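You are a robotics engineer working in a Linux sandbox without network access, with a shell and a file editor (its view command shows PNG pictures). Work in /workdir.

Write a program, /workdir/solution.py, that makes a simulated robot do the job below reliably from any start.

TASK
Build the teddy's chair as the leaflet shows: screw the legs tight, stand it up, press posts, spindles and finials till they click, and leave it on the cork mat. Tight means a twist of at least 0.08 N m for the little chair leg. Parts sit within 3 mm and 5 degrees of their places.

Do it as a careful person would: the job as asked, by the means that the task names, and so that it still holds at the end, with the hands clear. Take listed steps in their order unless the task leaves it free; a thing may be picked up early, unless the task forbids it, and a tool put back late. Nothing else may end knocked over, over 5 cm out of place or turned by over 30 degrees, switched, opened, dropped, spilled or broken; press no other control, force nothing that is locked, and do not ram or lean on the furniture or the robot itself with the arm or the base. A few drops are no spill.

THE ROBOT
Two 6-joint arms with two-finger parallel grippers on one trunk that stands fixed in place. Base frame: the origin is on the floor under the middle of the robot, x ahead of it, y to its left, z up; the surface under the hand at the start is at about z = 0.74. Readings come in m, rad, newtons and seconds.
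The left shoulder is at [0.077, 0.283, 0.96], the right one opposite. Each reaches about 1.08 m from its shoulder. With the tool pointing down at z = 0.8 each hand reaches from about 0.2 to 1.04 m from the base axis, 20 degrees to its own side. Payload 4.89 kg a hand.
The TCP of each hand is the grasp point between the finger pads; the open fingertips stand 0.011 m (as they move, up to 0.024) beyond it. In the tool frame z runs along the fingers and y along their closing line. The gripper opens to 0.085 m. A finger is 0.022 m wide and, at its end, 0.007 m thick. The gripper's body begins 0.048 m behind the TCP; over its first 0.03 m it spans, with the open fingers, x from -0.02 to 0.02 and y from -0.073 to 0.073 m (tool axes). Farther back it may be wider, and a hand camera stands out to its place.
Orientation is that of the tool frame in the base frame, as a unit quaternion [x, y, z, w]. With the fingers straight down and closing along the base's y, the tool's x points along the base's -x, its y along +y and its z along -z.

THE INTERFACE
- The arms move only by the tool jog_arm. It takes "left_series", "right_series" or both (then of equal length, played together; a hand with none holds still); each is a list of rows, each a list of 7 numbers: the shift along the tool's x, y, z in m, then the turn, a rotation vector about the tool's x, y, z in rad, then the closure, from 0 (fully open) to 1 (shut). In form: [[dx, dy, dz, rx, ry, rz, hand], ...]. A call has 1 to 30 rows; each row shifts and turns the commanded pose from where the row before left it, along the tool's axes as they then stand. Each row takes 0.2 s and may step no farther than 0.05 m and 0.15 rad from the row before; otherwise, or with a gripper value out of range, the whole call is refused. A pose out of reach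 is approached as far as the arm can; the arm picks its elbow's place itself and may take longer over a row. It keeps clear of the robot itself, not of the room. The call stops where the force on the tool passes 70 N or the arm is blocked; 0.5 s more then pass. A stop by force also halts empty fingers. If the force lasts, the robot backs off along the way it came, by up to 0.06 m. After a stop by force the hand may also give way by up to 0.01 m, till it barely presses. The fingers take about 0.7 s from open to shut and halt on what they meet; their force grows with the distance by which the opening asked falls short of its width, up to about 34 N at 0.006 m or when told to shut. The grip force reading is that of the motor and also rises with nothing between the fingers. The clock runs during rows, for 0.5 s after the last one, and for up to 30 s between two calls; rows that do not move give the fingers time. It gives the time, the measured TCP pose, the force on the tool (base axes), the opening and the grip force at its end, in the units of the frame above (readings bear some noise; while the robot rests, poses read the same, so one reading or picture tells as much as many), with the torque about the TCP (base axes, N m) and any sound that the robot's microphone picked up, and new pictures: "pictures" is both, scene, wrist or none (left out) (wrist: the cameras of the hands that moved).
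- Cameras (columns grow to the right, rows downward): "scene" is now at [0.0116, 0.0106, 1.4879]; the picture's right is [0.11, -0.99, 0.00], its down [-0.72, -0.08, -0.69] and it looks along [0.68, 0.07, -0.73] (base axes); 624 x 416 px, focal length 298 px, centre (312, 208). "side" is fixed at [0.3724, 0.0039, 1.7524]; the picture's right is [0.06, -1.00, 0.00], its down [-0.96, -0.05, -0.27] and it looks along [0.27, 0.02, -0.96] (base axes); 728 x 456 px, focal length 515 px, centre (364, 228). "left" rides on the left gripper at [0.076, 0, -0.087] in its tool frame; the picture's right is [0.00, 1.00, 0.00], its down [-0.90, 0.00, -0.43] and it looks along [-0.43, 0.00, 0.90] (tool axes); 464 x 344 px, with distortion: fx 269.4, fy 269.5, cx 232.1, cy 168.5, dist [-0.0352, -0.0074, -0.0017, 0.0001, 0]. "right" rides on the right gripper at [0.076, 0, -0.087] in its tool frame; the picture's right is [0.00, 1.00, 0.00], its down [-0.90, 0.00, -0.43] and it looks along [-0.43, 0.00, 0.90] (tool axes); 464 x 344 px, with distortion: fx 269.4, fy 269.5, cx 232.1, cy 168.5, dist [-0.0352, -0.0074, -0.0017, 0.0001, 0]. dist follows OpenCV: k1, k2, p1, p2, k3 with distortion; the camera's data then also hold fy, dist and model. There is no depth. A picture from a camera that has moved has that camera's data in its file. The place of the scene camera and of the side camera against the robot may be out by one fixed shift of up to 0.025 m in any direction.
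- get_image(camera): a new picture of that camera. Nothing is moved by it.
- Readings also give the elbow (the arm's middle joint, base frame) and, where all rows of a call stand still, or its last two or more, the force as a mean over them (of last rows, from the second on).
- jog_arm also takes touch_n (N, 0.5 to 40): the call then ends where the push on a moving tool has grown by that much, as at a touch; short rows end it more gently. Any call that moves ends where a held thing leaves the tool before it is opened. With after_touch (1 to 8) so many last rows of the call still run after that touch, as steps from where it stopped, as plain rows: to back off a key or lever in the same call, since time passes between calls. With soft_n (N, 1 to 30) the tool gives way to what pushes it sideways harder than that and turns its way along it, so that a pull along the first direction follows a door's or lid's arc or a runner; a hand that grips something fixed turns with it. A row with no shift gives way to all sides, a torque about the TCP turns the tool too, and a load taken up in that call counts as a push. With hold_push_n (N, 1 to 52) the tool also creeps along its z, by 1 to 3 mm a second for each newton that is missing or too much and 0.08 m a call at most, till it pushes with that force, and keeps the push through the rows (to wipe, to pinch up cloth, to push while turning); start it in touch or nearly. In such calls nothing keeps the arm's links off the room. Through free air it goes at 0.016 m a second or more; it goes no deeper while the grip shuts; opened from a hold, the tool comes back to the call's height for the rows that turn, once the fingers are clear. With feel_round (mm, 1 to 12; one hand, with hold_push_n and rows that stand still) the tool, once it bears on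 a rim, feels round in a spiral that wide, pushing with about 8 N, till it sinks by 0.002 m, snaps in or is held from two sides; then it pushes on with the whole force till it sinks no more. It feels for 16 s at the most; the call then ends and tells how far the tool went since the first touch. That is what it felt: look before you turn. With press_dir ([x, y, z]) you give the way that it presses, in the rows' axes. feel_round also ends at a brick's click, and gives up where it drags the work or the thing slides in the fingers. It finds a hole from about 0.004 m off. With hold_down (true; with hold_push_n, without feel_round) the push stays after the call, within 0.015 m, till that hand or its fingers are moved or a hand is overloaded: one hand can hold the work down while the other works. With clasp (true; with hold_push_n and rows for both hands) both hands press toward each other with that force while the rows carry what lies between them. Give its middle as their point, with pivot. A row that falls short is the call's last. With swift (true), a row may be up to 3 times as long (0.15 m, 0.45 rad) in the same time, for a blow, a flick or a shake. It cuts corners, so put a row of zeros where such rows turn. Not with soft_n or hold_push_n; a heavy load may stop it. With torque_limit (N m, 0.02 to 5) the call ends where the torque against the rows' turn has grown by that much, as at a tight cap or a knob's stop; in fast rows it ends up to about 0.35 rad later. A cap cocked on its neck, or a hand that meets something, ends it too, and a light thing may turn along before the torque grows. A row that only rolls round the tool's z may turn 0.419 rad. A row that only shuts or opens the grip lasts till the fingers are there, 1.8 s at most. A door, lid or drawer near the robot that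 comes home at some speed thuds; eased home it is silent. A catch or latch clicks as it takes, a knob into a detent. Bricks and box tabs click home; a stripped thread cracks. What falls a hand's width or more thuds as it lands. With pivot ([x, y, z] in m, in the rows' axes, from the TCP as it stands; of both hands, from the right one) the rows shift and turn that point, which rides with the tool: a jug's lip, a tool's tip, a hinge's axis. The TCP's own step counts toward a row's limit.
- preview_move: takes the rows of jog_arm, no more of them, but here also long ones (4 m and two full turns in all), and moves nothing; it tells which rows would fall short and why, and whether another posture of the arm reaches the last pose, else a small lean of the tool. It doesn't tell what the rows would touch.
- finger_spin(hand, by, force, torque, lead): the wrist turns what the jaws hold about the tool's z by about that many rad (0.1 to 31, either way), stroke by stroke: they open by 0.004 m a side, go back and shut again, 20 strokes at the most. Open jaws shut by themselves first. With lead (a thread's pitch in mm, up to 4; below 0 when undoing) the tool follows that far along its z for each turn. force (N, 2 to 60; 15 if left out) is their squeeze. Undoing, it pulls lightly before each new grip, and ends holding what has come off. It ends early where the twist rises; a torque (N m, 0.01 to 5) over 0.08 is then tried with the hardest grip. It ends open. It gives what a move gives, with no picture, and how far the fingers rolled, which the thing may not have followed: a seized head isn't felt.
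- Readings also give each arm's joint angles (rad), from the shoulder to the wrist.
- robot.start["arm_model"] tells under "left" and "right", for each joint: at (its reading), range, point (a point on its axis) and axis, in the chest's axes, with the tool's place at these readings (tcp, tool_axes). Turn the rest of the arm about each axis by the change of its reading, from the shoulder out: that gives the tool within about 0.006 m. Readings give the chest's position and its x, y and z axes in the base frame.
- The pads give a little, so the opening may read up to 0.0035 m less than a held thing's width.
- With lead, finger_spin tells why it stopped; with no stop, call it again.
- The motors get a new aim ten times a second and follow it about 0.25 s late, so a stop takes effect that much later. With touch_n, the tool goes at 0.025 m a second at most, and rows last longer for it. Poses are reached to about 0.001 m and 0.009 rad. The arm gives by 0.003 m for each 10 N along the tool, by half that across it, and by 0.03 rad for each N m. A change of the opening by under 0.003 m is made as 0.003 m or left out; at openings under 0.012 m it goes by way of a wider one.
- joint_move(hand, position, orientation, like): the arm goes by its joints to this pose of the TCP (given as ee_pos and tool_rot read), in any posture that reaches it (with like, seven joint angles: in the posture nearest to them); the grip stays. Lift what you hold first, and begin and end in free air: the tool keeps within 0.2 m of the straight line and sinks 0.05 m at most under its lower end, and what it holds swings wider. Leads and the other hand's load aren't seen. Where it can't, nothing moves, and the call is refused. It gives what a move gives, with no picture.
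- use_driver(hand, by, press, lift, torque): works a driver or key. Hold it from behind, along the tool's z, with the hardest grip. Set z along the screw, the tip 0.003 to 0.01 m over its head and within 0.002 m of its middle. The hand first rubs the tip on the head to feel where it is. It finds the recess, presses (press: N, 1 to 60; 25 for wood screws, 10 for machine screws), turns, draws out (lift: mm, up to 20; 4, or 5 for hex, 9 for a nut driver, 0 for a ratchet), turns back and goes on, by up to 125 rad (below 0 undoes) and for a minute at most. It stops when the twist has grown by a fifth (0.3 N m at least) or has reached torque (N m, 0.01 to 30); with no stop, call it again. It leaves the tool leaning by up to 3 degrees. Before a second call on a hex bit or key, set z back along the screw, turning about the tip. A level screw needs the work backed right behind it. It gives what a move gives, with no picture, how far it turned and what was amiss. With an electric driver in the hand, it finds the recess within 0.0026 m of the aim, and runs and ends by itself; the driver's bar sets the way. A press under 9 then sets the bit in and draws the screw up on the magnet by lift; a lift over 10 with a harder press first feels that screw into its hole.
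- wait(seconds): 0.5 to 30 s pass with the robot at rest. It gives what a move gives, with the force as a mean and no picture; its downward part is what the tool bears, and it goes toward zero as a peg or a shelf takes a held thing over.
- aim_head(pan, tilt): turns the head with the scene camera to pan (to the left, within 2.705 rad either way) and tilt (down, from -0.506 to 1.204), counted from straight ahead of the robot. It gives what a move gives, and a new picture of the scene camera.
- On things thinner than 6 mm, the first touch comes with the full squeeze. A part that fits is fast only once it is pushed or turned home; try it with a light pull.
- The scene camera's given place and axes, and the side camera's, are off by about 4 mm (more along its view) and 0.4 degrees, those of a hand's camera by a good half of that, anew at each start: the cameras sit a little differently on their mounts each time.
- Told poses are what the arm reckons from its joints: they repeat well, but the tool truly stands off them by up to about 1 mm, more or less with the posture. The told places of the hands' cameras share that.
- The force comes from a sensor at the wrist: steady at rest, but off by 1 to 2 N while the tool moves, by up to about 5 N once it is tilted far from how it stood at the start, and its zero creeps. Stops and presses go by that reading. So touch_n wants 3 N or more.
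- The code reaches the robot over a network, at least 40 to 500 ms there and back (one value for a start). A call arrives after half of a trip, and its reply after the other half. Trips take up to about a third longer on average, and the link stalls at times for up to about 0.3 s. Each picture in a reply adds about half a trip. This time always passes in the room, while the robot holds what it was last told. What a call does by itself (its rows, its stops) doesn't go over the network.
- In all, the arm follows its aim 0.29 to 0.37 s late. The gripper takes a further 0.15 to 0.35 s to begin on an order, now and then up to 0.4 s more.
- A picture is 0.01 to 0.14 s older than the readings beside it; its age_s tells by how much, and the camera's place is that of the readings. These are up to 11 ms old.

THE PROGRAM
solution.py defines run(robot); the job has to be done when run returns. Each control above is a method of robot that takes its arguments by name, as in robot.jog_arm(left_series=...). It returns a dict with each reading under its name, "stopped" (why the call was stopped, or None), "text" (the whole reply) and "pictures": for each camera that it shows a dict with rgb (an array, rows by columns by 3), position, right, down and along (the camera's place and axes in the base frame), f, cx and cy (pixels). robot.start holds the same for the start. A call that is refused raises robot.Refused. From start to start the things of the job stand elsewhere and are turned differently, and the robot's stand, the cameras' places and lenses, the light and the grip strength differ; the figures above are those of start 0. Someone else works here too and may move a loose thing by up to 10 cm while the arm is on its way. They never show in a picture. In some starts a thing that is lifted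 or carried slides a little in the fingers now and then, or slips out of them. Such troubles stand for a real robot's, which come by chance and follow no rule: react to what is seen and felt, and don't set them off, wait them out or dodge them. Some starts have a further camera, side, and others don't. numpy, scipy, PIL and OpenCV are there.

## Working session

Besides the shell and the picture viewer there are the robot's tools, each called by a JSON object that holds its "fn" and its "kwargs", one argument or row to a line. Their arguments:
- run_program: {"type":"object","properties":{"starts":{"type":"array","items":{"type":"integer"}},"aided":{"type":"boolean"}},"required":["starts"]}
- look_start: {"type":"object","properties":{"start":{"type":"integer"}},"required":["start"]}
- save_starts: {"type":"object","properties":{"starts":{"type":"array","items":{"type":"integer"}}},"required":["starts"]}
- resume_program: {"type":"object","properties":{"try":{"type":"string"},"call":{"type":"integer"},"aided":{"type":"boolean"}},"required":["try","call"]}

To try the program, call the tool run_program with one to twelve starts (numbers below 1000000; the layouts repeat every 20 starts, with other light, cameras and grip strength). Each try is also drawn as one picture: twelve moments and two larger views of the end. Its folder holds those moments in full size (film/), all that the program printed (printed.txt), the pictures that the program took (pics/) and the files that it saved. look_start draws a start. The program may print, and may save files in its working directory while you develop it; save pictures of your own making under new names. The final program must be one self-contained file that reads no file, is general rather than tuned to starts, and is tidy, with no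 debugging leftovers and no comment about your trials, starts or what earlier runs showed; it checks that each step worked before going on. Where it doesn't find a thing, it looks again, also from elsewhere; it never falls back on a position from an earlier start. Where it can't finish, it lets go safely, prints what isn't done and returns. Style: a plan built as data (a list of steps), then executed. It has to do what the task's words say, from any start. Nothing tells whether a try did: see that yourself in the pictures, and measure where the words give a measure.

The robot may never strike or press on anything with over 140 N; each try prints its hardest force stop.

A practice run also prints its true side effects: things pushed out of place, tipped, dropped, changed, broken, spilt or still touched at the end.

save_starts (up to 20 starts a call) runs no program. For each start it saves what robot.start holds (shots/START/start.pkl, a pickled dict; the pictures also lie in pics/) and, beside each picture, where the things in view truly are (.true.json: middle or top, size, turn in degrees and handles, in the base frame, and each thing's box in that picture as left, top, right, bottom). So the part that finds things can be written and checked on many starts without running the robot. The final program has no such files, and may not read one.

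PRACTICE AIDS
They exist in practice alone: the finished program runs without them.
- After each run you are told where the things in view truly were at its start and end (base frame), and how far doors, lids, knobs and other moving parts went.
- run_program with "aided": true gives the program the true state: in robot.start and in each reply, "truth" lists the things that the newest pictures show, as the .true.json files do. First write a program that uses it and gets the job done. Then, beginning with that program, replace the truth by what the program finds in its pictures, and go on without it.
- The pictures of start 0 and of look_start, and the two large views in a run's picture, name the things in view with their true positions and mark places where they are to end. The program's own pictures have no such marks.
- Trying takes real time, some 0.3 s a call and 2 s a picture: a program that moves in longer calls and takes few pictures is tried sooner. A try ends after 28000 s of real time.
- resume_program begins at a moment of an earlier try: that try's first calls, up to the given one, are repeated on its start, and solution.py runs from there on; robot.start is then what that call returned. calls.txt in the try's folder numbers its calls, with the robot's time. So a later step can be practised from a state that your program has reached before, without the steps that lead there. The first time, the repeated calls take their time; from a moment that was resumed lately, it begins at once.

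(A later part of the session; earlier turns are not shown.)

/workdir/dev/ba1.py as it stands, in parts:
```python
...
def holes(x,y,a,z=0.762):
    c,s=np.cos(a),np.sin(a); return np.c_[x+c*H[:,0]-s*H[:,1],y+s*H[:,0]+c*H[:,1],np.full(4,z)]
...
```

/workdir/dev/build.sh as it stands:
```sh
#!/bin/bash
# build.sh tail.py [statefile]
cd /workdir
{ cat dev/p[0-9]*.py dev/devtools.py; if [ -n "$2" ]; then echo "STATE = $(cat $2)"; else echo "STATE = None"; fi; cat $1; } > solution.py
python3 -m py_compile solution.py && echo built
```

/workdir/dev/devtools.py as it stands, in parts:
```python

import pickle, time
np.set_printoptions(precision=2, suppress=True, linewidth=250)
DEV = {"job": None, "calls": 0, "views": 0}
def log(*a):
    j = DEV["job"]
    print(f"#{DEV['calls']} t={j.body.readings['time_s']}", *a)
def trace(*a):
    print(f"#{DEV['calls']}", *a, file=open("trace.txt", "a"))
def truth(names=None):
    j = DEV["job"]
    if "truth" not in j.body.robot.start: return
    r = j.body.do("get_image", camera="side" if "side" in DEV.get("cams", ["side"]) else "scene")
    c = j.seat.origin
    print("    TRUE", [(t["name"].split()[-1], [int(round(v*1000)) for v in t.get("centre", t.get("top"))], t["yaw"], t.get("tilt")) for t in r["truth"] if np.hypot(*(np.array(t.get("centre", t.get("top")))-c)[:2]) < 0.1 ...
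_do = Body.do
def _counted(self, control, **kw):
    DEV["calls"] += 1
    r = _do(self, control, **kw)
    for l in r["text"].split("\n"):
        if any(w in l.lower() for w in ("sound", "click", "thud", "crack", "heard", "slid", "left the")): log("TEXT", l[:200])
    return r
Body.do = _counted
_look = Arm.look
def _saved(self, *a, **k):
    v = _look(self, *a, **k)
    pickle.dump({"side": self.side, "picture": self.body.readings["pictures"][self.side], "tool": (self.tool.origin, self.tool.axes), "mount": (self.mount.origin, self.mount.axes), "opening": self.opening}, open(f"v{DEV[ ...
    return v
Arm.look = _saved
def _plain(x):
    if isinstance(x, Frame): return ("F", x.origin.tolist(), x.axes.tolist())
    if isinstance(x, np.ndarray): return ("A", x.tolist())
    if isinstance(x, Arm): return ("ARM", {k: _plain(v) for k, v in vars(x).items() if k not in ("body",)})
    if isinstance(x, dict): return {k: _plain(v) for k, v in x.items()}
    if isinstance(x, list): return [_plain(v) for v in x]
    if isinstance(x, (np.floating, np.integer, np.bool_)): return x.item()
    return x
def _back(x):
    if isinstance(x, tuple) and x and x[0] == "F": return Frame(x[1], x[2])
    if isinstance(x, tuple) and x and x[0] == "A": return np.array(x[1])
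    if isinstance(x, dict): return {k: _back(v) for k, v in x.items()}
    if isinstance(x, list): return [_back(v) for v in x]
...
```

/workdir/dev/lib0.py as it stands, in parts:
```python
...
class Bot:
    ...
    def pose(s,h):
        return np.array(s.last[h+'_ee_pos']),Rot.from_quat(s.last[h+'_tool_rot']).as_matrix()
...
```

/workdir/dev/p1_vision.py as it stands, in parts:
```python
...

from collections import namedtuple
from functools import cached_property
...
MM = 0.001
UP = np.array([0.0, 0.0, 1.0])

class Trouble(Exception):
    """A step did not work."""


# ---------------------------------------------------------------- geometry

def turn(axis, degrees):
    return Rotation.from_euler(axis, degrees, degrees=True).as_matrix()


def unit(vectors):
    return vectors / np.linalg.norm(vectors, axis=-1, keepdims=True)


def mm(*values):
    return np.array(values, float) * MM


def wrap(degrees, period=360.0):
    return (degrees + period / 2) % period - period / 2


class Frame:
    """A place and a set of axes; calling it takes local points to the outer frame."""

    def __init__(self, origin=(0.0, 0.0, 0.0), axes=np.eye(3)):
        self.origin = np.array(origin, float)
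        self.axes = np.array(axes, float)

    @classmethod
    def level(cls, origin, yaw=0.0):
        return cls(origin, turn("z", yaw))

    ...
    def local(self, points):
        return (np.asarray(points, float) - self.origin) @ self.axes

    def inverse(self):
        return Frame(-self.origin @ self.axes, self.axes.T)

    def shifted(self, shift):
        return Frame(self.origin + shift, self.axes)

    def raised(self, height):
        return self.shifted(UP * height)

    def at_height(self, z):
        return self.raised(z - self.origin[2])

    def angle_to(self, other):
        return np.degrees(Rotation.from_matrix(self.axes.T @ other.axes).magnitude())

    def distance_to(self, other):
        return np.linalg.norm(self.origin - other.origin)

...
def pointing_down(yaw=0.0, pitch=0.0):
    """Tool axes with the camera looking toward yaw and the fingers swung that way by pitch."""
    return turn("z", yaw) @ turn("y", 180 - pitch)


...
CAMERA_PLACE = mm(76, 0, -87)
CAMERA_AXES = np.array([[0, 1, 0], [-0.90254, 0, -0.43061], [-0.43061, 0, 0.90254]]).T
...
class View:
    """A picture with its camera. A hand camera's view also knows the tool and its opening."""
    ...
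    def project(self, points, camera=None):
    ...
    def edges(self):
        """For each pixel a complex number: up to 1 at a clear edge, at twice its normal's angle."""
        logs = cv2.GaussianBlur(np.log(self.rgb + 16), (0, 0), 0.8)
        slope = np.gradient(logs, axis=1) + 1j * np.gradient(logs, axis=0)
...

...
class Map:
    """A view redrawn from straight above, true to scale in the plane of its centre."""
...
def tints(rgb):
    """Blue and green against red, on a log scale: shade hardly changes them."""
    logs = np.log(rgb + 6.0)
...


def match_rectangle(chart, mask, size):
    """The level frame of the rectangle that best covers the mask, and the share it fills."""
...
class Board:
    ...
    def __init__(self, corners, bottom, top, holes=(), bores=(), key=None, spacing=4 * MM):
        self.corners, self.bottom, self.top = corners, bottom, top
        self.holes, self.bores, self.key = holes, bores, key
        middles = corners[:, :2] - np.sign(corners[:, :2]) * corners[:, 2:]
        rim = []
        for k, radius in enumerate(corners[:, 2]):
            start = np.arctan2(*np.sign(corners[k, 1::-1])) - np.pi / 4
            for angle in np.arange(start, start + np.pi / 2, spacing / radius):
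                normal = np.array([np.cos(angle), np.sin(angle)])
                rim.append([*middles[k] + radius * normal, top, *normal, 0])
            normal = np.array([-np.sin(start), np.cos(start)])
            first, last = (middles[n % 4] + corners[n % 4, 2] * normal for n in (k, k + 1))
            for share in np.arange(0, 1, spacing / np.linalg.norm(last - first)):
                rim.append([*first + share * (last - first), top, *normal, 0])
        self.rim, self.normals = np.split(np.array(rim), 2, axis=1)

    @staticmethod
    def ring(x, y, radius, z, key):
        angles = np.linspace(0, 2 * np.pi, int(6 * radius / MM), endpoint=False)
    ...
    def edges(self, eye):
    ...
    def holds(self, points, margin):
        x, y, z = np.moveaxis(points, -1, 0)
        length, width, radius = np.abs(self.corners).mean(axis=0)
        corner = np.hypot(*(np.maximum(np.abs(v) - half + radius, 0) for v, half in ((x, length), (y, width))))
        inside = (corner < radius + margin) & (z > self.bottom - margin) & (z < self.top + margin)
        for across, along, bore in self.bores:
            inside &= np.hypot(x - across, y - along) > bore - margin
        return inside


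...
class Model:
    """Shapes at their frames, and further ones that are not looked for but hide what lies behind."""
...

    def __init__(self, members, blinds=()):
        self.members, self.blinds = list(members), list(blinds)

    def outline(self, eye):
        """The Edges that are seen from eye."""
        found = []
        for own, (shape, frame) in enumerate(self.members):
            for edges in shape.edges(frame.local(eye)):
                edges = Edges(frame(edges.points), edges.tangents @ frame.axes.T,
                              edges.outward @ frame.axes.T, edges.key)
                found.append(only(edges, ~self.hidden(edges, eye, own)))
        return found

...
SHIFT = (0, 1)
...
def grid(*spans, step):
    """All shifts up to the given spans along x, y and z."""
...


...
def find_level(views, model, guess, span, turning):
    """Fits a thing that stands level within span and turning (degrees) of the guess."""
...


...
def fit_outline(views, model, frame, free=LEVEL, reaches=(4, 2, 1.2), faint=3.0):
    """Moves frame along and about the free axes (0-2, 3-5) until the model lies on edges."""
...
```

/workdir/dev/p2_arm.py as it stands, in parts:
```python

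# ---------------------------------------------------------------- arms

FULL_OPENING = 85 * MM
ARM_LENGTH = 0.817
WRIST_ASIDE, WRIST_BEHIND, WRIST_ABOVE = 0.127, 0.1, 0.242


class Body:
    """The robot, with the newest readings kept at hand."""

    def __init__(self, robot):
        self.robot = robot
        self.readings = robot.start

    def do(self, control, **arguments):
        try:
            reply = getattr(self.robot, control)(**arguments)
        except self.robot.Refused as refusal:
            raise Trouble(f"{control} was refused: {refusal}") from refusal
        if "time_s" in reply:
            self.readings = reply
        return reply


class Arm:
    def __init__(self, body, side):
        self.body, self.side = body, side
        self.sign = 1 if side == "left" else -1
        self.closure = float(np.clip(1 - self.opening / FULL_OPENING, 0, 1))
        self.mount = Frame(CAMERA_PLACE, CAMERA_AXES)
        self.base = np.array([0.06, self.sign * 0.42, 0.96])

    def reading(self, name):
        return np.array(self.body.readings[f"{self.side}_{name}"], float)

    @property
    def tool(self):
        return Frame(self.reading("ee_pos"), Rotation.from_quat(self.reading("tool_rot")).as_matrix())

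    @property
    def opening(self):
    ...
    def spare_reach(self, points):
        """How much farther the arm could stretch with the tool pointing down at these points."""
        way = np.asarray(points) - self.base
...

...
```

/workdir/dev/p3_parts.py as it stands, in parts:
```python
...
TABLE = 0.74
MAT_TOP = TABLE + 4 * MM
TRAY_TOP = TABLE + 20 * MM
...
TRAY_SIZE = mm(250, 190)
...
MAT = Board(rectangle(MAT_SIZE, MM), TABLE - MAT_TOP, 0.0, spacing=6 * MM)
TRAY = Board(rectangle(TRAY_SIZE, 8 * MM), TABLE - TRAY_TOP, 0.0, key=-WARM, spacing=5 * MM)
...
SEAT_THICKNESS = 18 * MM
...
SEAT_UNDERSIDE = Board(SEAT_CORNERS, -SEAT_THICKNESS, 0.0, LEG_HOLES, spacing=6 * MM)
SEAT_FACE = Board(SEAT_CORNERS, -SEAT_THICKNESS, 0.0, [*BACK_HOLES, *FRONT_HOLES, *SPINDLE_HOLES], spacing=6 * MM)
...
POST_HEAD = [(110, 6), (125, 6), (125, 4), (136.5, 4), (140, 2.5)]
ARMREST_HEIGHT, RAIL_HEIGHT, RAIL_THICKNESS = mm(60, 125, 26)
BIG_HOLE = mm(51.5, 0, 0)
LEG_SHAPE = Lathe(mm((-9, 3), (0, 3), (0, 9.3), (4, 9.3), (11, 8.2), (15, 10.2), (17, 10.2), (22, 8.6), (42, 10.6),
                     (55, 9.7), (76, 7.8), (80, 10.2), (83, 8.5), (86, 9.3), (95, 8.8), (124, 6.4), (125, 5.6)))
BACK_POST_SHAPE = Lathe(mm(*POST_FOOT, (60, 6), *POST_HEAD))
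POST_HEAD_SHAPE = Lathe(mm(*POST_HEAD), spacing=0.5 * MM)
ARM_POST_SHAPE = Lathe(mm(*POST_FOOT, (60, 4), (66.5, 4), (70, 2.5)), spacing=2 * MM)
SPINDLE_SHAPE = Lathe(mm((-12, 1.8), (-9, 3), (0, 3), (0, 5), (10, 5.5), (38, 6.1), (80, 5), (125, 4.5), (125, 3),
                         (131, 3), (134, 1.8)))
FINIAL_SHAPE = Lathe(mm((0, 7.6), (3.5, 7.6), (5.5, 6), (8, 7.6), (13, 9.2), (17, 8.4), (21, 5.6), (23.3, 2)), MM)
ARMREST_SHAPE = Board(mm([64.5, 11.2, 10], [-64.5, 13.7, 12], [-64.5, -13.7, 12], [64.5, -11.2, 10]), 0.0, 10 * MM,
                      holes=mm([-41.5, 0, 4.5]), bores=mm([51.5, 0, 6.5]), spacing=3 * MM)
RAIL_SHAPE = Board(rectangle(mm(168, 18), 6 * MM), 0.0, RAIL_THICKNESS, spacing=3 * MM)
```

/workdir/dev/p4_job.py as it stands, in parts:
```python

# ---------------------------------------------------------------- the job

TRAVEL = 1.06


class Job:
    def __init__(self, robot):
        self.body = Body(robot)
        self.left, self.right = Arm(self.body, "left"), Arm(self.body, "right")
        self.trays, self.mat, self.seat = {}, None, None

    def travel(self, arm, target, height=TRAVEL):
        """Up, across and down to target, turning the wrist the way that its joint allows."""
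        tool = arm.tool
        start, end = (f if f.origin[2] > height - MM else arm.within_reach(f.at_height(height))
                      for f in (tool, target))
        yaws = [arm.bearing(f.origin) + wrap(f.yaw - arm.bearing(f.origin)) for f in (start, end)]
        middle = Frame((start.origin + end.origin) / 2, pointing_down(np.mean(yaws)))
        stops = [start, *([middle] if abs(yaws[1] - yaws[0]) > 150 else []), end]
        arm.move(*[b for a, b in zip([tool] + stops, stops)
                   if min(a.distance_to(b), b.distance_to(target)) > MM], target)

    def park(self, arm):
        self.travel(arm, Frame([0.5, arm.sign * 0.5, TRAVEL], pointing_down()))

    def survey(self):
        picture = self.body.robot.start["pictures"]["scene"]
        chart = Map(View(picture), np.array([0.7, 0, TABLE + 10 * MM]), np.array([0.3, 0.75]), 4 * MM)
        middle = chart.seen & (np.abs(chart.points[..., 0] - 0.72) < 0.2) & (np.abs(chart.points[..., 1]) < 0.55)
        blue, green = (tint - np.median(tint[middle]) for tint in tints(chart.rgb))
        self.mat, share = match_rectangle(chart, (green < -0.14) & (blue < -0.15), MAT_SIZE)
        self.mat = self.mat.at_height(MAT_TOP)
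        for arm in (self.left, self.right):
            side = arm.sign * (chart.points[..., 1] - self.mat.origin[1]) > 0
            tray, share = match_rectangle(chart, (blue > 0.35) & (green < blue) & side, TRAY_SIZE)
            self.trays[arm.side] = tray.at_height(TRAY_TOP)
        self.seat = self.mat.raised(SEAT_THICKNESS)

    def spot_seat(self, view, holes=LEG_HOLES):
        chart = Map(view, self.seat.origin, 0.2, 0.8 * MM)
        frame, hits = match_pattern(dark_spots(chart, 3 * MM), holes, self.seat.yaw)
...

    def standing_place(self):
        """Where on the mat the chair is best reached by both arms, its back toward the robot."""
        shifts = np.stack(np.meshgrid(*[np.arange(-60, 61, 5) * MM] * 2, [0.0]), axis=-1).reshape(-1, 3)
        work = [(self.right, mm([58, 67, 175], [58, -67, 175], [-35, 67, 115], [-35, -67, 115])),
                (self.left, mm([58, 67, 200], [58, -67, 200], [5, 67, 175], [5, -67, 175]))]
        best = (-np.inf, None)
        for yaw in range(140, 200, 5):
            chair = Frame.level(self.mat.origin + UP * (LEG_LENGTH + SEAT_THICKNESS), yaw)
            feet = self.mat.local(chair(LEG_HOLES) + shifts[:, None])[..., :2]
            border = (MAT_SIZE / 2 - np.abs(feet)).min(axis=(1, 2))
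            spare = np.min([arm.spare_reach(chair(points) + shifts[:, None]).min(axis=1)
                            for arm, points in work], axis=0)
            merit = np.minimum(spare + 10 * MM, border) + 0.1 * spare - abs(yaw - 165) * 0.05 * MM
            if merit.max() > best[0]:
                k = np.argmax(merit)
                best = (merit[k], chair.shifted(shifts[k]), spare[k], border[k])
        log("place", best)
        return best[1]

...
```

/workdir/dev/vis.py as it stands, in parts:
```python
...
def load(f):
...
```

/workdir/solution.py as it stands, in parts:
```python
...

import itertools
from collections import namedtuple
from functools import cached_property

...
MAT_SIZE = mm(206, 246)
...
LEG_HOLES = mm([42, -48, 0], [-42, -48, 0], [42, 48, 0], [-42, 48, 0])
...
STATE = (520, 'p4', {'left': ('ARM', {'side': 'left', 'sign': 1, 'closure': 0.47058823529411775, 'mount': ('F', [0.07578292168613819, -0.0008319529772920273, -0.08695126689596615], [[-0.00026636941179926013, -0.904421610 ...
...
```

View /workdir/tmp/a.png

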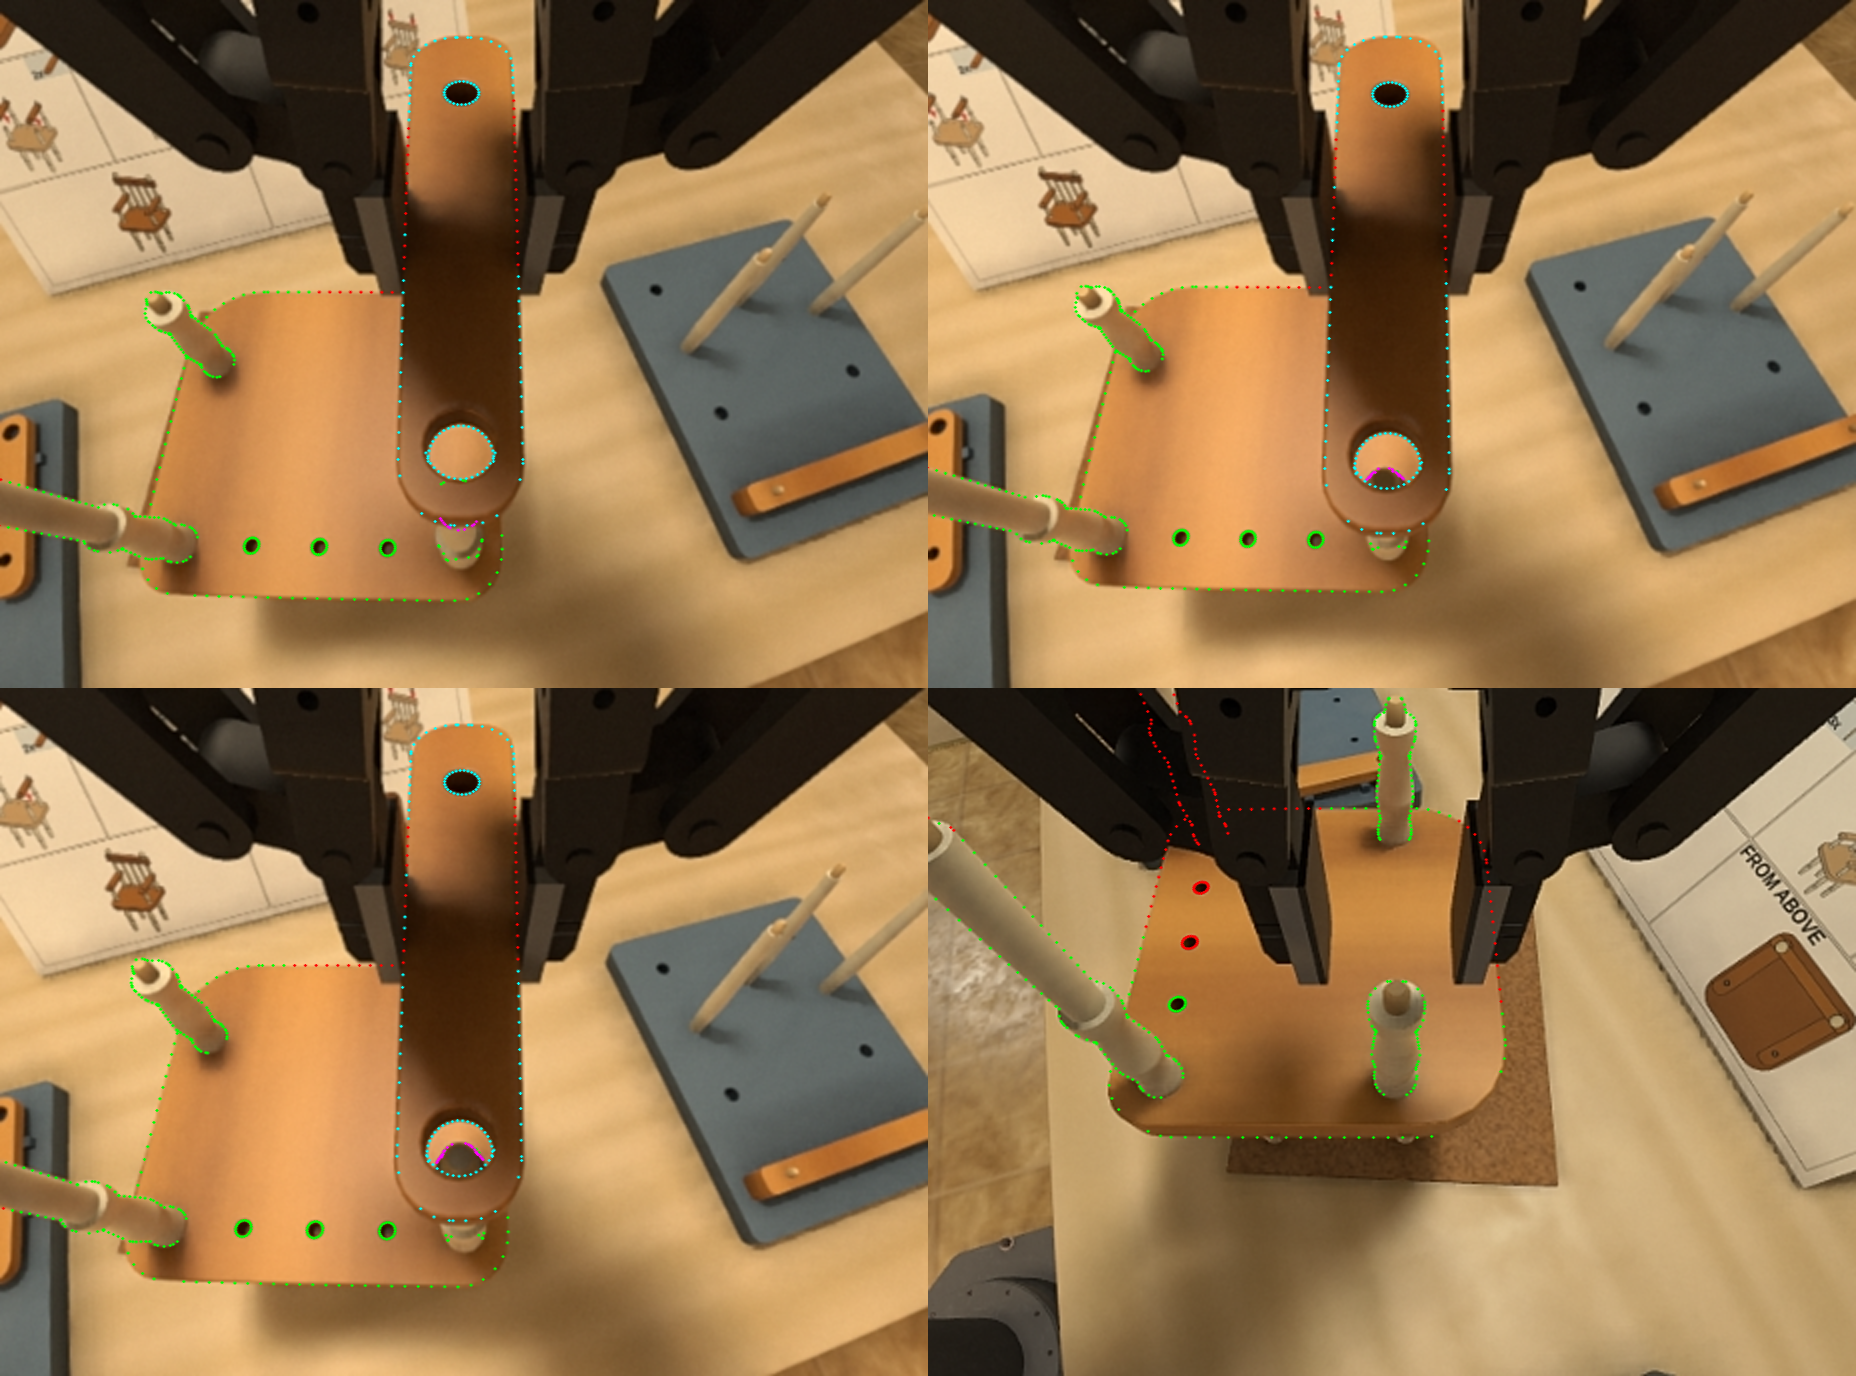

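```bash
cd /workdir && cat runs/*/printed.txt | grep -o "stopped[^;]*" | sed 's/row [0-9]*/row N/' | sort | uniq -c | sort -rn | head -20; cat runs/*/printed.txt | grep -i "left the tool" | head -3 | cut -c1-400;  cat runs/*/printed.txt | grep -o "heard.*" | sort | uniq -c; cat dev/reach.py; cat > tmp/t.py <<'EOF'
exec(open('/workdir/dev/off.py').read())
import json
for s in range(20):
    t=json.load(open(glob.glob(f'shots/{s}/pics/*scene.true.json')[0]))
    print(s,[(x['name'][-6:],[int(v*1000) for v in x.get('centre',x.get('top'))[:2]],x['yaw']) for x in t if x['name'] not in ('little chair leg','back spindle','short arm post','armrest','finial')])
EOF
python3 tmp/t.py
```

```text
     18 stopped in row N (left hand): the torque grew by the amount asked
      8 stopped in row N (right hand): the force on the tool changed by as much as was asked
      5 stopped in row N (left hand): the force on the tool changed by as much as was asked
      2 stopped: the twist at the wrist rose to the torque asked for
      1 stopped: {reply['stopped']}")
      1 stopped: stopped in row N (left hand): the held thing left the tool
      1 stopped', 'text', 'taken', 'pictures'] taken
      1 stopped in row N (left hand): the held thing left the tool
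      1 stopped in row N (left hand): it sank and bears again, or is held from two sides
#183 t=260.1 TEXT stopped in row 4 (left hand): the held thing left the tool; the commanded pose is now the measured one
<run_path>.Trouble: the left arm was stopped: stopped in row 4 (left hand): the held thing left the tool; the commanded pose is now the measured one
      4 heard: snap
      1 heard: thud
import numpy as np, json
def margin(sign,p,z):
    d2=(p[...,0]-0.06)**2+(p[...,1]-sign*0.42)**2
    r=np.sqrt(d2-0.127**2)
    return 0.817-np.hypot(r-0.1,z+0.242-0.96)
def R(a): a=np.radians(a); return np.array([[np.cos(a),-np.sin(a)],[np.sin(a),np.cos(a)]])
need=[(-1,(58,67),1.04),(-1,(58,-67),1.04),(-1,(-35,67),1.0),(-1,(-35,-67),1.0),(-1,(58,0),1.07),(1,(5,67),1.06),(1,(5,-67),1.06),(1,(58,67),1.09),(1,(58,-67),1.09)]
feet=np.array([[42,48],[-42,48],[42,-48],[-42,-48]])/1000
for s in range(20):
    T={t['name']:t for t in json.load(open(f'shots/{s}/pics/000_scene.true.json'))['things']}
    m=np.array(T['cork mat']['top'][:2]); a=T['cork mat']['yaw']+90
    legs=min(margin(1,m+feet@R(a).T,0.93))
    g=np.stack(np.mgrid[-.08:.081:.005,-.08:.081:.005],-1).reshape(-1,2); out=[]
    for yaw in(0,45,90,135,160,180,200,225,270,315):
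        c=m+g
        f=(c[:,None]+feet@R(yaw).T-m)@R(a)
        ok=((abs(f[...,0])<.103-.022)&(abs(f[...,1])<.123-.022)).all(1)
        mg=np.min([margin(sg,c+R(yaw)@np.array(p)/1000,z) for sg,p,z in need],0)
        out.append(int(1000*mg[ok].max()))
    print(s,m,a,'legs',int(legs*1000),out)Traceback (most recent call last):
  File "/workdir/tmp/t.py", line 5, in <module>
    print(s,[(x['name'][-6:],[int(v*1000) for v in x.get('centre',x.get('top'))[:2]],x['yaw']) for x in t if x['name'] not in ('little chair leg','back spindle','short arm post','armrest','finial')])
                                                                                                             ~^^^^^^^^
TypeError: string indices must be integers, not 'str'
```

```bash
cd /workdir && cat > tmp/t.py <<'EOF'
exec(open('/workdir/dev/off.py').read())
import json
class R: start={'left_gripper_width':.085,'right_gripper_width':.085}
b=Body(R); L,Rt=Arm(b,'left'),Arm(b,'right')
for s in range(20):
    t=json.load(open(glob.glob(f'shots/{s}/pics/*scene.true.json')[0]))['things']
    T={x['name']:x for x in t}
    mat=Frame.level(T['cork mat']['top'],T['cork mat']['yaw']+90)
    shifts=grid(.06,.06,0,step=.005)
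    work=[(Rt,mm([58,66,150],[58,-66,150],[-35,66,95],[-35,-66,95],[58,32,150],[58,0,190])),(L,mm([58,66,195],[58,-66,195],[6,66,180],[6,-66,180]))]
    res=[]
    for need in (0.003,0.010):
      best=(-9,)
      for yaw in range(130,215,5):
        chair=Frame.level(mat.origin+UP*.143,yaw)
        feet=mat.local(chair(LEG_HOLES*[1,1,0])+shifts[:,None])[...,:2]
        border=(MAT_SIZE/2-np.abs(feet)).min(axis=(1,2))
        spare=np.min([a.spare_reach(chair(p)+shifts[:,None]).min(axis=1) for a,p in work],axis=0)
        m=np.where(spare>need,border,-1)
        if m.max()>best[0]: k=m.argmax(); best=(m[k],yaw,shifts[k][:2]/MM)
      res.append((int(best[0]*1000),*best[1:]))
    rods=[np.array(x['centre']) for x in t if x['name'] in('back post','back spindle')]
    legs=[np.array(x['centre']) for x in t if 'leg' in x['name']]
    print(s,mat.origin[:2],round(mat.yaw),res,'trayR',int(1000*min(Rt.spare_reach([*c[:2],.94]) for c in rods)),'trayL',int(1000*min(L.spare_reach([*c[:2],.94]) for c in legs)),'legs',(L.spare_reach(mat(LEG_HOLES*[1,1,0])*[1,1,0]+[0,0,.885])*1000).round(), set(T)-{'cork mat','little chair seat','armrest','top rail','little chair leg','back post','short arm post','back spindle','finial'})
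EOF
python3 tmp/t.py
```

```text
0 [0.72 0.1 ] -20 [(41, 160, array([-30., -25.])), (37, 210, array([ -5., -20.]))] trayR 154 trayL 178 legs [219. 128. 209. 137.] set()
1 [ 0.69 -0.13] 11 [(40, 130, array([0., 0.])), (39, 130, array([-5., 20.]))] trayR 134 trayL 110 legs [133.   8.  57.  80.] set()
2 [ 0.69 -0.15] -1 [(39, 140, array([ 0., 15.])), (34, 145, array([-5., 25.]))] trayR 182 trayL 172 legs [116.  -8.  52.  52.] set()
3 [0.66 0.02] 13 [(59, 195, array([0., 0.])), (59, 195, array([0., 0.]))] trayR 167 trayL 177 legs [250. 125. 178. 191.] set()
4 [ 0.76 -0.06] -22 [(53, 150, array([ 5., 10.])), (49, 155, array([ 0., 25.]))] trayR 136 trayL 138 legs [112.  11.  91.  31.] set()
5 [0.77 0.03] -21 [(41, 160, array([-25., -25.])), (36, 160, array([-35., -25.]))] trayR 121 trayL 155 legs [149.  54. 136.  66.] set()
6 [ 0.66 -0.04] -16 [(60, 165, array([0., 0.])), (60, 165, array([0., 0.]))] trayR 177 trayL 154 legs [204.  94. 169. 126.] set()
7 [ 0.76 -0.01] -19 [(58, 160, array([ -5., -10.])), (55, 160, array([-10., -15.]))] trayR 74 trayL 100 legs [136.  35. 115.  55.] set()
8 [ 0.74 -0.09] 17 [(39, 135, array([-5., 20.])), (38, 145, array([-5., 20.]))] trayR 136 trayL 106 legs [118.  -7.  40.  67.] set()
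9 [ 0.71 -0.09] 14 [(46, 175, array([-5., 15.])), (42, 175, array([-10.,  20.]))] trayR 136 trayL 104 legs [146.  21.  69.  93.] set()
10 [ 0.74 -0.04] 0 [(54, 180, array([-5., 20.])), (50, 165, array([ 0., 15.]))] trayR 82 trayL 85 legs [142.  21.  87.  72.] set()
11 [ 0.66 -0.01] -21 [(60, 160, array([0., 0.])), (60, 160, array([0., 0.]))] trayR 167 trayL 166 legs [221. 118. 196. 140.] set()
12 [0.64 0.03] -17 [(59, 165, array([0., 0.])), (59, 165, array([0., 0.]))] trayR 167 trayL 174 legs [254. 148. 225. 174.] set()
13 [0.76 0.01] 19 [(56, 195, array([-5., 10.])), (50, 200, array([-15.,  20.]))] trayR 130 trayL 94 legs [160.  35.  86. 104.] set()
14 [ 0.64 -0.03] 15 [(60, 195, array([0., 0.])), (60, 195, array([0., 0.]))] trayR 177 trayL 172 legs [235. 110. 158. 182.] set()
15 [ 0.66 -0.01] 21 [(60, 200, array([0., 0.])), (60, 200, array([0., 0.]))] trayR 177 trayL 194 legs [234. 110. 153. 186.] set()
16 [ 0.66 -0.05] -14 [(60, 165, array([0., 0.])), (60, 165, array([0., 0.]))] trayR 184 trayL 154 legs [196.  82. 156. 119.] set()
17 [ 0.66 -0.08] 16 [(60, 195, array([0., 0.])), (60, 195, array([0., 0.]))] trayR 184 trayL 144 legs [192.  68. 112. 144.] set()
18 [ 0.77 -0.06] -25 [(48, 150, array([ 0., 20.])), (39, 150, array([-10.,  20.]))] trayR 136 trayL 98 legs [101.   4.  85.  18.] set()
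19 [0.74 0.04] 24 [(60, 205, array([0., 0.])), (60, 205, array([0., 0.]))] trayR 121 trayL 146 legs [194.  68. 116. 141.] set()
```

```bash
cd /workdir && python3 - <<'EOF'
p='/workdir/dev/p1_vision.py'; s=open(p).read()
a=s.index("        x, y, z = np.moveaxis(points, -1, 0)\n        length"); b=s.index("        for across, along, bore")
s=s[:a]+'''        x, y, z = np.moveaxis(points, -1, 0)
        inside = (np.abs(y) < np.interp(x, *self.side, -1, -1) + margin)
        inside &= (z > self.bottom - margin) & (z < self.top + margin)
'''+s[b:]
s=s.replace('''        self.rim, self.normals = np.split(np.array(rim), 2, axis=1)
''','''        self.rim, self.normals = np.split(np.array(rim), 2, axis=1)
        self.side = self.rim[self.normals[:, 1] > 1e-6][:, :2].T
        self.side = self.side[:, np.argsort(self.side[0])]
''')
s=s.replace('''    def __init__(self, members, blinds=()):
        self.members, self.blinds = list(members), list(blinds)
''','''    def __init__(self, members, blinds=(), groups=slice(None)):
        self.members, self.blinds, self.groups = list(members), list(blinds), groups

    @classmethod
    def of(cls, shape, blinds=(), groups=slice(None)):
        return cls([(shape, Frame())], blinds, groups)
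''').replace("for edges in shape.edges(frame.local(eye)):","for edges in shape.edges(frame.local(eye))[self.groups]:")
s=s.replace('''class Trouble(Exception):
    """A step did not work."""
''','''class Trouble(Exception):
    """A step did not work."""


def check(condition, complaint):
    if not condition:
        raise Trouble(complaint)
''')
s=s.replace('''    """A place and a set of axes; calling''','''    """A place and a set of axes; calling''')
open(p,'w').write(s)

open('/workdir/dev/p3_parts.py','a').write('''
# Hold is the TCP's height over a part's foot, width what the jaws read there, and lead the
# height over its place at which it first meets the chair. The camera is on the part's +x side.
Kind = namedtuple("Kind", "name shape hold width lead")
LEG = Kind("leg", LEG_SHAPE, *mm(85, 20.4, 9))
BACK_POST = Kind("back post", BACK_POST_SHAPE, *mm(97, 11.6, 12))
ARM_POST = Kind("arm post", ARM_POST_SHAPE, *mm(42, 16.5, 12))
ARMREST = Kind("armrest", ARMREST_SHAPE, *mm(22, 25.5, 80))
SPINDLE = Kind("spindle", SPINDLE_SHAPE, *mm(92, 10.6, 12))
RAIL = Kind("top rail", RAIL_SHAPE, *mm(28, 17.7, 15))
FINIAL = Kind("finial", FINIAL_SHAPE, *mm(26, 18.2, 8))


class Part:
    """A part with its slot in the frame of its tray and its home in the frame of the seat."""

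    def __init__(self, kind, side, slot, home):
        self.kind, self.side = kind, side
        self.slot, self.home = (Frame.level(mm(*pose[:3]), pose[3]) for pose in (slot, home))
        self.grip = Frame(UP * kind.hold, pointing_down(180))
        self.stray = None
        self.fitted = False


def kit():
    """All parts in the leaflet's order; slots and homes are x, y, z in mm and a yaw."""
    return [
        Part(LEG, "left", (20, 55, 0, 180), (-42, 48, 0, 180)),
        Part(LEG, "left", (20, -10, 0, 180), (42, -48, 0, 180)),
        Part(LEG, "left", (85, -10, 0, 180), (-42, -48, 0, 180)),
        Part(LEG, "left", (85, 55, 0, 180), (42, 48, 0, 180)),
        Part(BACK_POST, "right", (90, 60, 0, 180), (58, -66, 0, 0)),
        Part(BACK_POST, "right", (90, -60, 0, 180), (58, 66, 0, 0)),
        Part(ARM_POST, "right", (-25, 60, 0, 180), (-35, -66, 0, -90)),
        Part(ARM_POST, "right", (-25, -60, 0, 180), (-35, 66, 0, 90)),
        Part(ARMREST, "left", (-45, 20, 8, 90), (6.5, 66, 60, 0)),
        Part(ARMREST, "left", (45, -68, 8, 0), (6.5, -66, 60, 0)),
        Part(SPINDLE, "right", (33, 60, 0, 180), (58, -32, 0, 90)),
        Part(SPINDLE, "right", (33, -60, 0, 180), (58, 0, 0, 90)),
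        Part(SPINDLE, "right", (60, 0, 0, 180), (58, 32, 0, 90)),
        Part(RAIL, "right", (-90, 0, 0, 90), (58, 0, 125, 90)),
        Part(FINIAL, "left", (-98, -45, 0, 180), (58, 66, 151, 0)),
        Part(FINIAL, "left", (-98, 45, 0, 180), (58, -66, 151, 0)),
    ]
''')

open('/workdir/dev/p2_arm.py','w').write('''

# ---------------------------------------------------------------- arms

FULL_OPENING = 85 * MM
FINGER_REACH = 24 * MM
ARM_LENGTH = 0.817
WRIST_ASIDE, WRIST_BEHIND, WRIST_ABOVE = 0.127, 0.1, 0.242
ROLL_RANGE = 168
GIVE = 0.3 * MM


class Body:
    """The robot, with the newest readings and the clicks heard so far."""

    def __init__(self, robot):
        self.robot = robot
        self.readings = robot.start
        self.clicks = 0

    def do(self, control, **arguments):
        try:
            reply = getattr(self.robot, control)(**arguments)
        except self.robot.Refused as refusal:
            raise Trouble(f"{control} was refused: {refusal}") from refusal
        if "time_s" in reply:
            self.readings = reply
        self.clicks += len(re.findall(r"heard:.*(?:snap|click)", reply["text"]))
        return reply


class Arm:
    """One arm. While it carries a part, held is that part's frame in the tool's."""

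    def __init__(self, body, side):
        self.body, self.side = body, side
        self.sign = 1 if side == "left" else -1
        self.closure = float(np.clip(1 - self.opening / FULL_OPENING, 0, 1))
        self.mount = Frame(CAMERA_PLACE, CAMERA_AXES)
        self.base = np.array([0.06, self.sign * 0.42, 0.96])
        self.load, self.held = None, None

    def reading(self, name):
        return np.array(self.body.readings[f"{self.side}_{name}"], float)

    @property
    def tool(self):
        return Frame(self.reading("ee_pos"), Rotation.from_quat(self.reading("tool_rot")).as_matrix())

    @property
    def opening(self):
        return float(self.reading("gripper_width"))

    @property
    def roll(self):
        """How far the last joint stands from its middle, as a turn about the tool's z."""
        return -self.sign * self.reading("joint angles")[6]

    def bearing(self, point):
        """The tool's yaw over this point with the last joint in its middle."""
        x, y = (point - self.base)[:2]
        return np.degrees(np.arctan2(y, x) + self.sign * np.arcsin(WRIST_ASIDE / np.hypot(x, y)))

    def twist_for(self, frame):
        """How far from its middle the last joint has to turn for this pose, in degrees."""
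        return wrap(frame.yaw - self.bearing(frame.origin))

    def spare_reach(self, points):
        """How much farther the arm could stretch with the tool pointing down at these points."""
        way = np.asarray(points) - self.base
        out = np.sqrt(way[..., 0] ** 2 + way[..., 1] ** 2 - WRIST_ASIDE ** 2)
        return ARM_LENGTH - np.hypot(out - WRIST_BEHIND, way[..., 2] + WRIST_ABOVE)

    def within_reach(self, frame, spare=8 * MM):
        """The frame, drawn toward the arm's base as far as needed."""
        inward = unit((self.base - frame.origin) * [1, 1, 0])
        while self.spare_reach(frame.origin) < spare:
            frame = frame.shifted(inward * 2 * MM)
        return frame

    def row(self, shift=(0, 0, 0), spin=(0, 0, 0)):
        return [*map(float, shift), *map(float, spin), self.closure]

    def rows(self, start, end, pace=0.045, swing=0.14):
        shift = end.origin - start.origin
        spin = Rotation.from_matrix(start.axes.T @ end.axes).as_rotvec()
        count = int(max(1, np.ceil(np.linalg.norm(shift) / pace), np.ceil(np.linalg.norm(spin) / swing)))
        step = Rotation.from_rotvec(spin / count).as_matrix()
        rows, axes = [], start.axes
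        for _ in range(count):
            rows.append(self.row(shift @ axes / count, spin / count))
            axes = axes @ step
        return rows

    def rolling(self, angle):
        count = max(1, int(np.ceil(abs(angle) / 0.41)))
        return [self.row(spin=(0, 0, angle / count))] * count

    def play(self, rows, **options):
        for first in range(0, len(rows), 30):
            reply = self.body.do("jog_arm", **{f"{self.side}_series": rows[first:first + 30]}, **options)
            if reply["stopped"]:
                break
        check("left the tool" not in reply["text"], f"the {self.side} hand lost what it held")
        return reply

    def move(self, *targets, pace=0.045, swing=0.14):
        """Through free air by way of the targets; the last must be reached."""
        rows, start = [], self.tool
        for target in targets:
            rows += self.rows(start, target, pace, swing)
            start = target
        for _ in range(3):
            stop = self.play(rows)["stopped"]
            check(not stop, f"the {self.side} arm met something: {stop}")
            if not self.is_at(start):
                self.play([self.row()] * 3)
            if self.is_at(start):
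                return
            rows = self.rows(self.tool, start, pace, swing)
        raise Trouble(f"the {self.side} arm does not reach {start.origin.round(3)}")

    def is_at(self, target):
        return self.tool.distance_to(target) < 4 * MM and self.tool.angle_to(target) < 1.5

    def travel(self, target, height):
        """Up to height, across and down to target, turning the wrist the way its joint allows."""
        tool = self.tool
        start, end = (f if f.origin[2] > height - MM else self.within_reach(f.at_height(height))
                      for f in (tool, target))
        yaws = [self.bearing(f.origin) + self.twist_for(f) for f in (start, end)]
        middle = Frame((start.origin + end.origin) / 2, pointing_down(np.mean(yaws)))
        stops = [start, *([middle] if abs(yaws[1] - yaws[0]) > 150 else []), end]
        self.move(*[b for a, b in zip([tool] + stops, stops)
                    if min(a.distance_to(b), b.distance_to(target)) > MM or b is middle], target)

    def settle(self, target, point=(0, 0, 0), tolerance=0.6 * MM, tries=5):
        """Creeps on until the given point of the tool stands over its target."""
        for _ in range(tries):
            tool = self.tool
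            miss = target(point) - tool(point)
            lean = Rotation.from_matrix(tool.axes.T @ target.axes).as_rotvec()
            lean[np.degrees(np.abs(lean)) < 0.45] = 0
            trace("settle", miss / MM, np.degrees(lean))
            if np.hypot(*miss[:2]) < tolerance and abs(miss[2]) < MM and not lean.any():
                return
            axes = tool.axes @ Rotation.from_rotvec(0.7 * lean).as_matrix()
            self.play(self.rows(tool, Frame(tool(point) + 0.7 * miss - axes @ point, axes)))

    def slide(self, shift, pace, **options):
        """A straight shift of the commanded pose, in base axes."""
        tool = self.tool
        return self.play(self.rows(tool, tool.shifted(shift), pace), **options)

    def lower_to(self, z, touch=4, pace=1.5 * MM):
        """Straight down to this height; tells whether it touched something on the way."""
        return bool(self.slide(UP * (z - self.tool.origin[2]), pace, touch_n=touch)["stopped"])

    def upward_force(self, shift=0.0):
        """The mean upward force on the tool at rest, after a small step along the tool."""
        self.play([self.row((0, 0, shift))] + [self.row()] * 3)
        return self.reading("mean force")[2]

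    def push(self, force):
        self.play([self.row()] * 6, hold_push_n=force)

    def ease_off(self, free):
        """Rises until the upward force is back near what it was in free air."""
        for _ in range(4):
            load = self.reading("force")[2] - free
            if load < 3:
                break
            self.slide(UP * load * GIVE, 3 * MM)

    def aim_opening(self, opening):
        """Sets the opening that the next rows ask for."""
        self.closure = float(np.clip(1 - opening / FULL_OPENING, 0, 1))

    def grip(self, opening):
        self.aim_opening(opening)
        self.play([self.row()])
        return self.opening

    def swing_to(self, target, like):
        """By the joints to target, in the posture nearest to the given angles."""
        reply = self.body.do("joint_move", hand=self.side, position=target.origin.tolist(), like=like,
                             orientation=Rotation.from_matrix(target.axes).as_quat().tolist())
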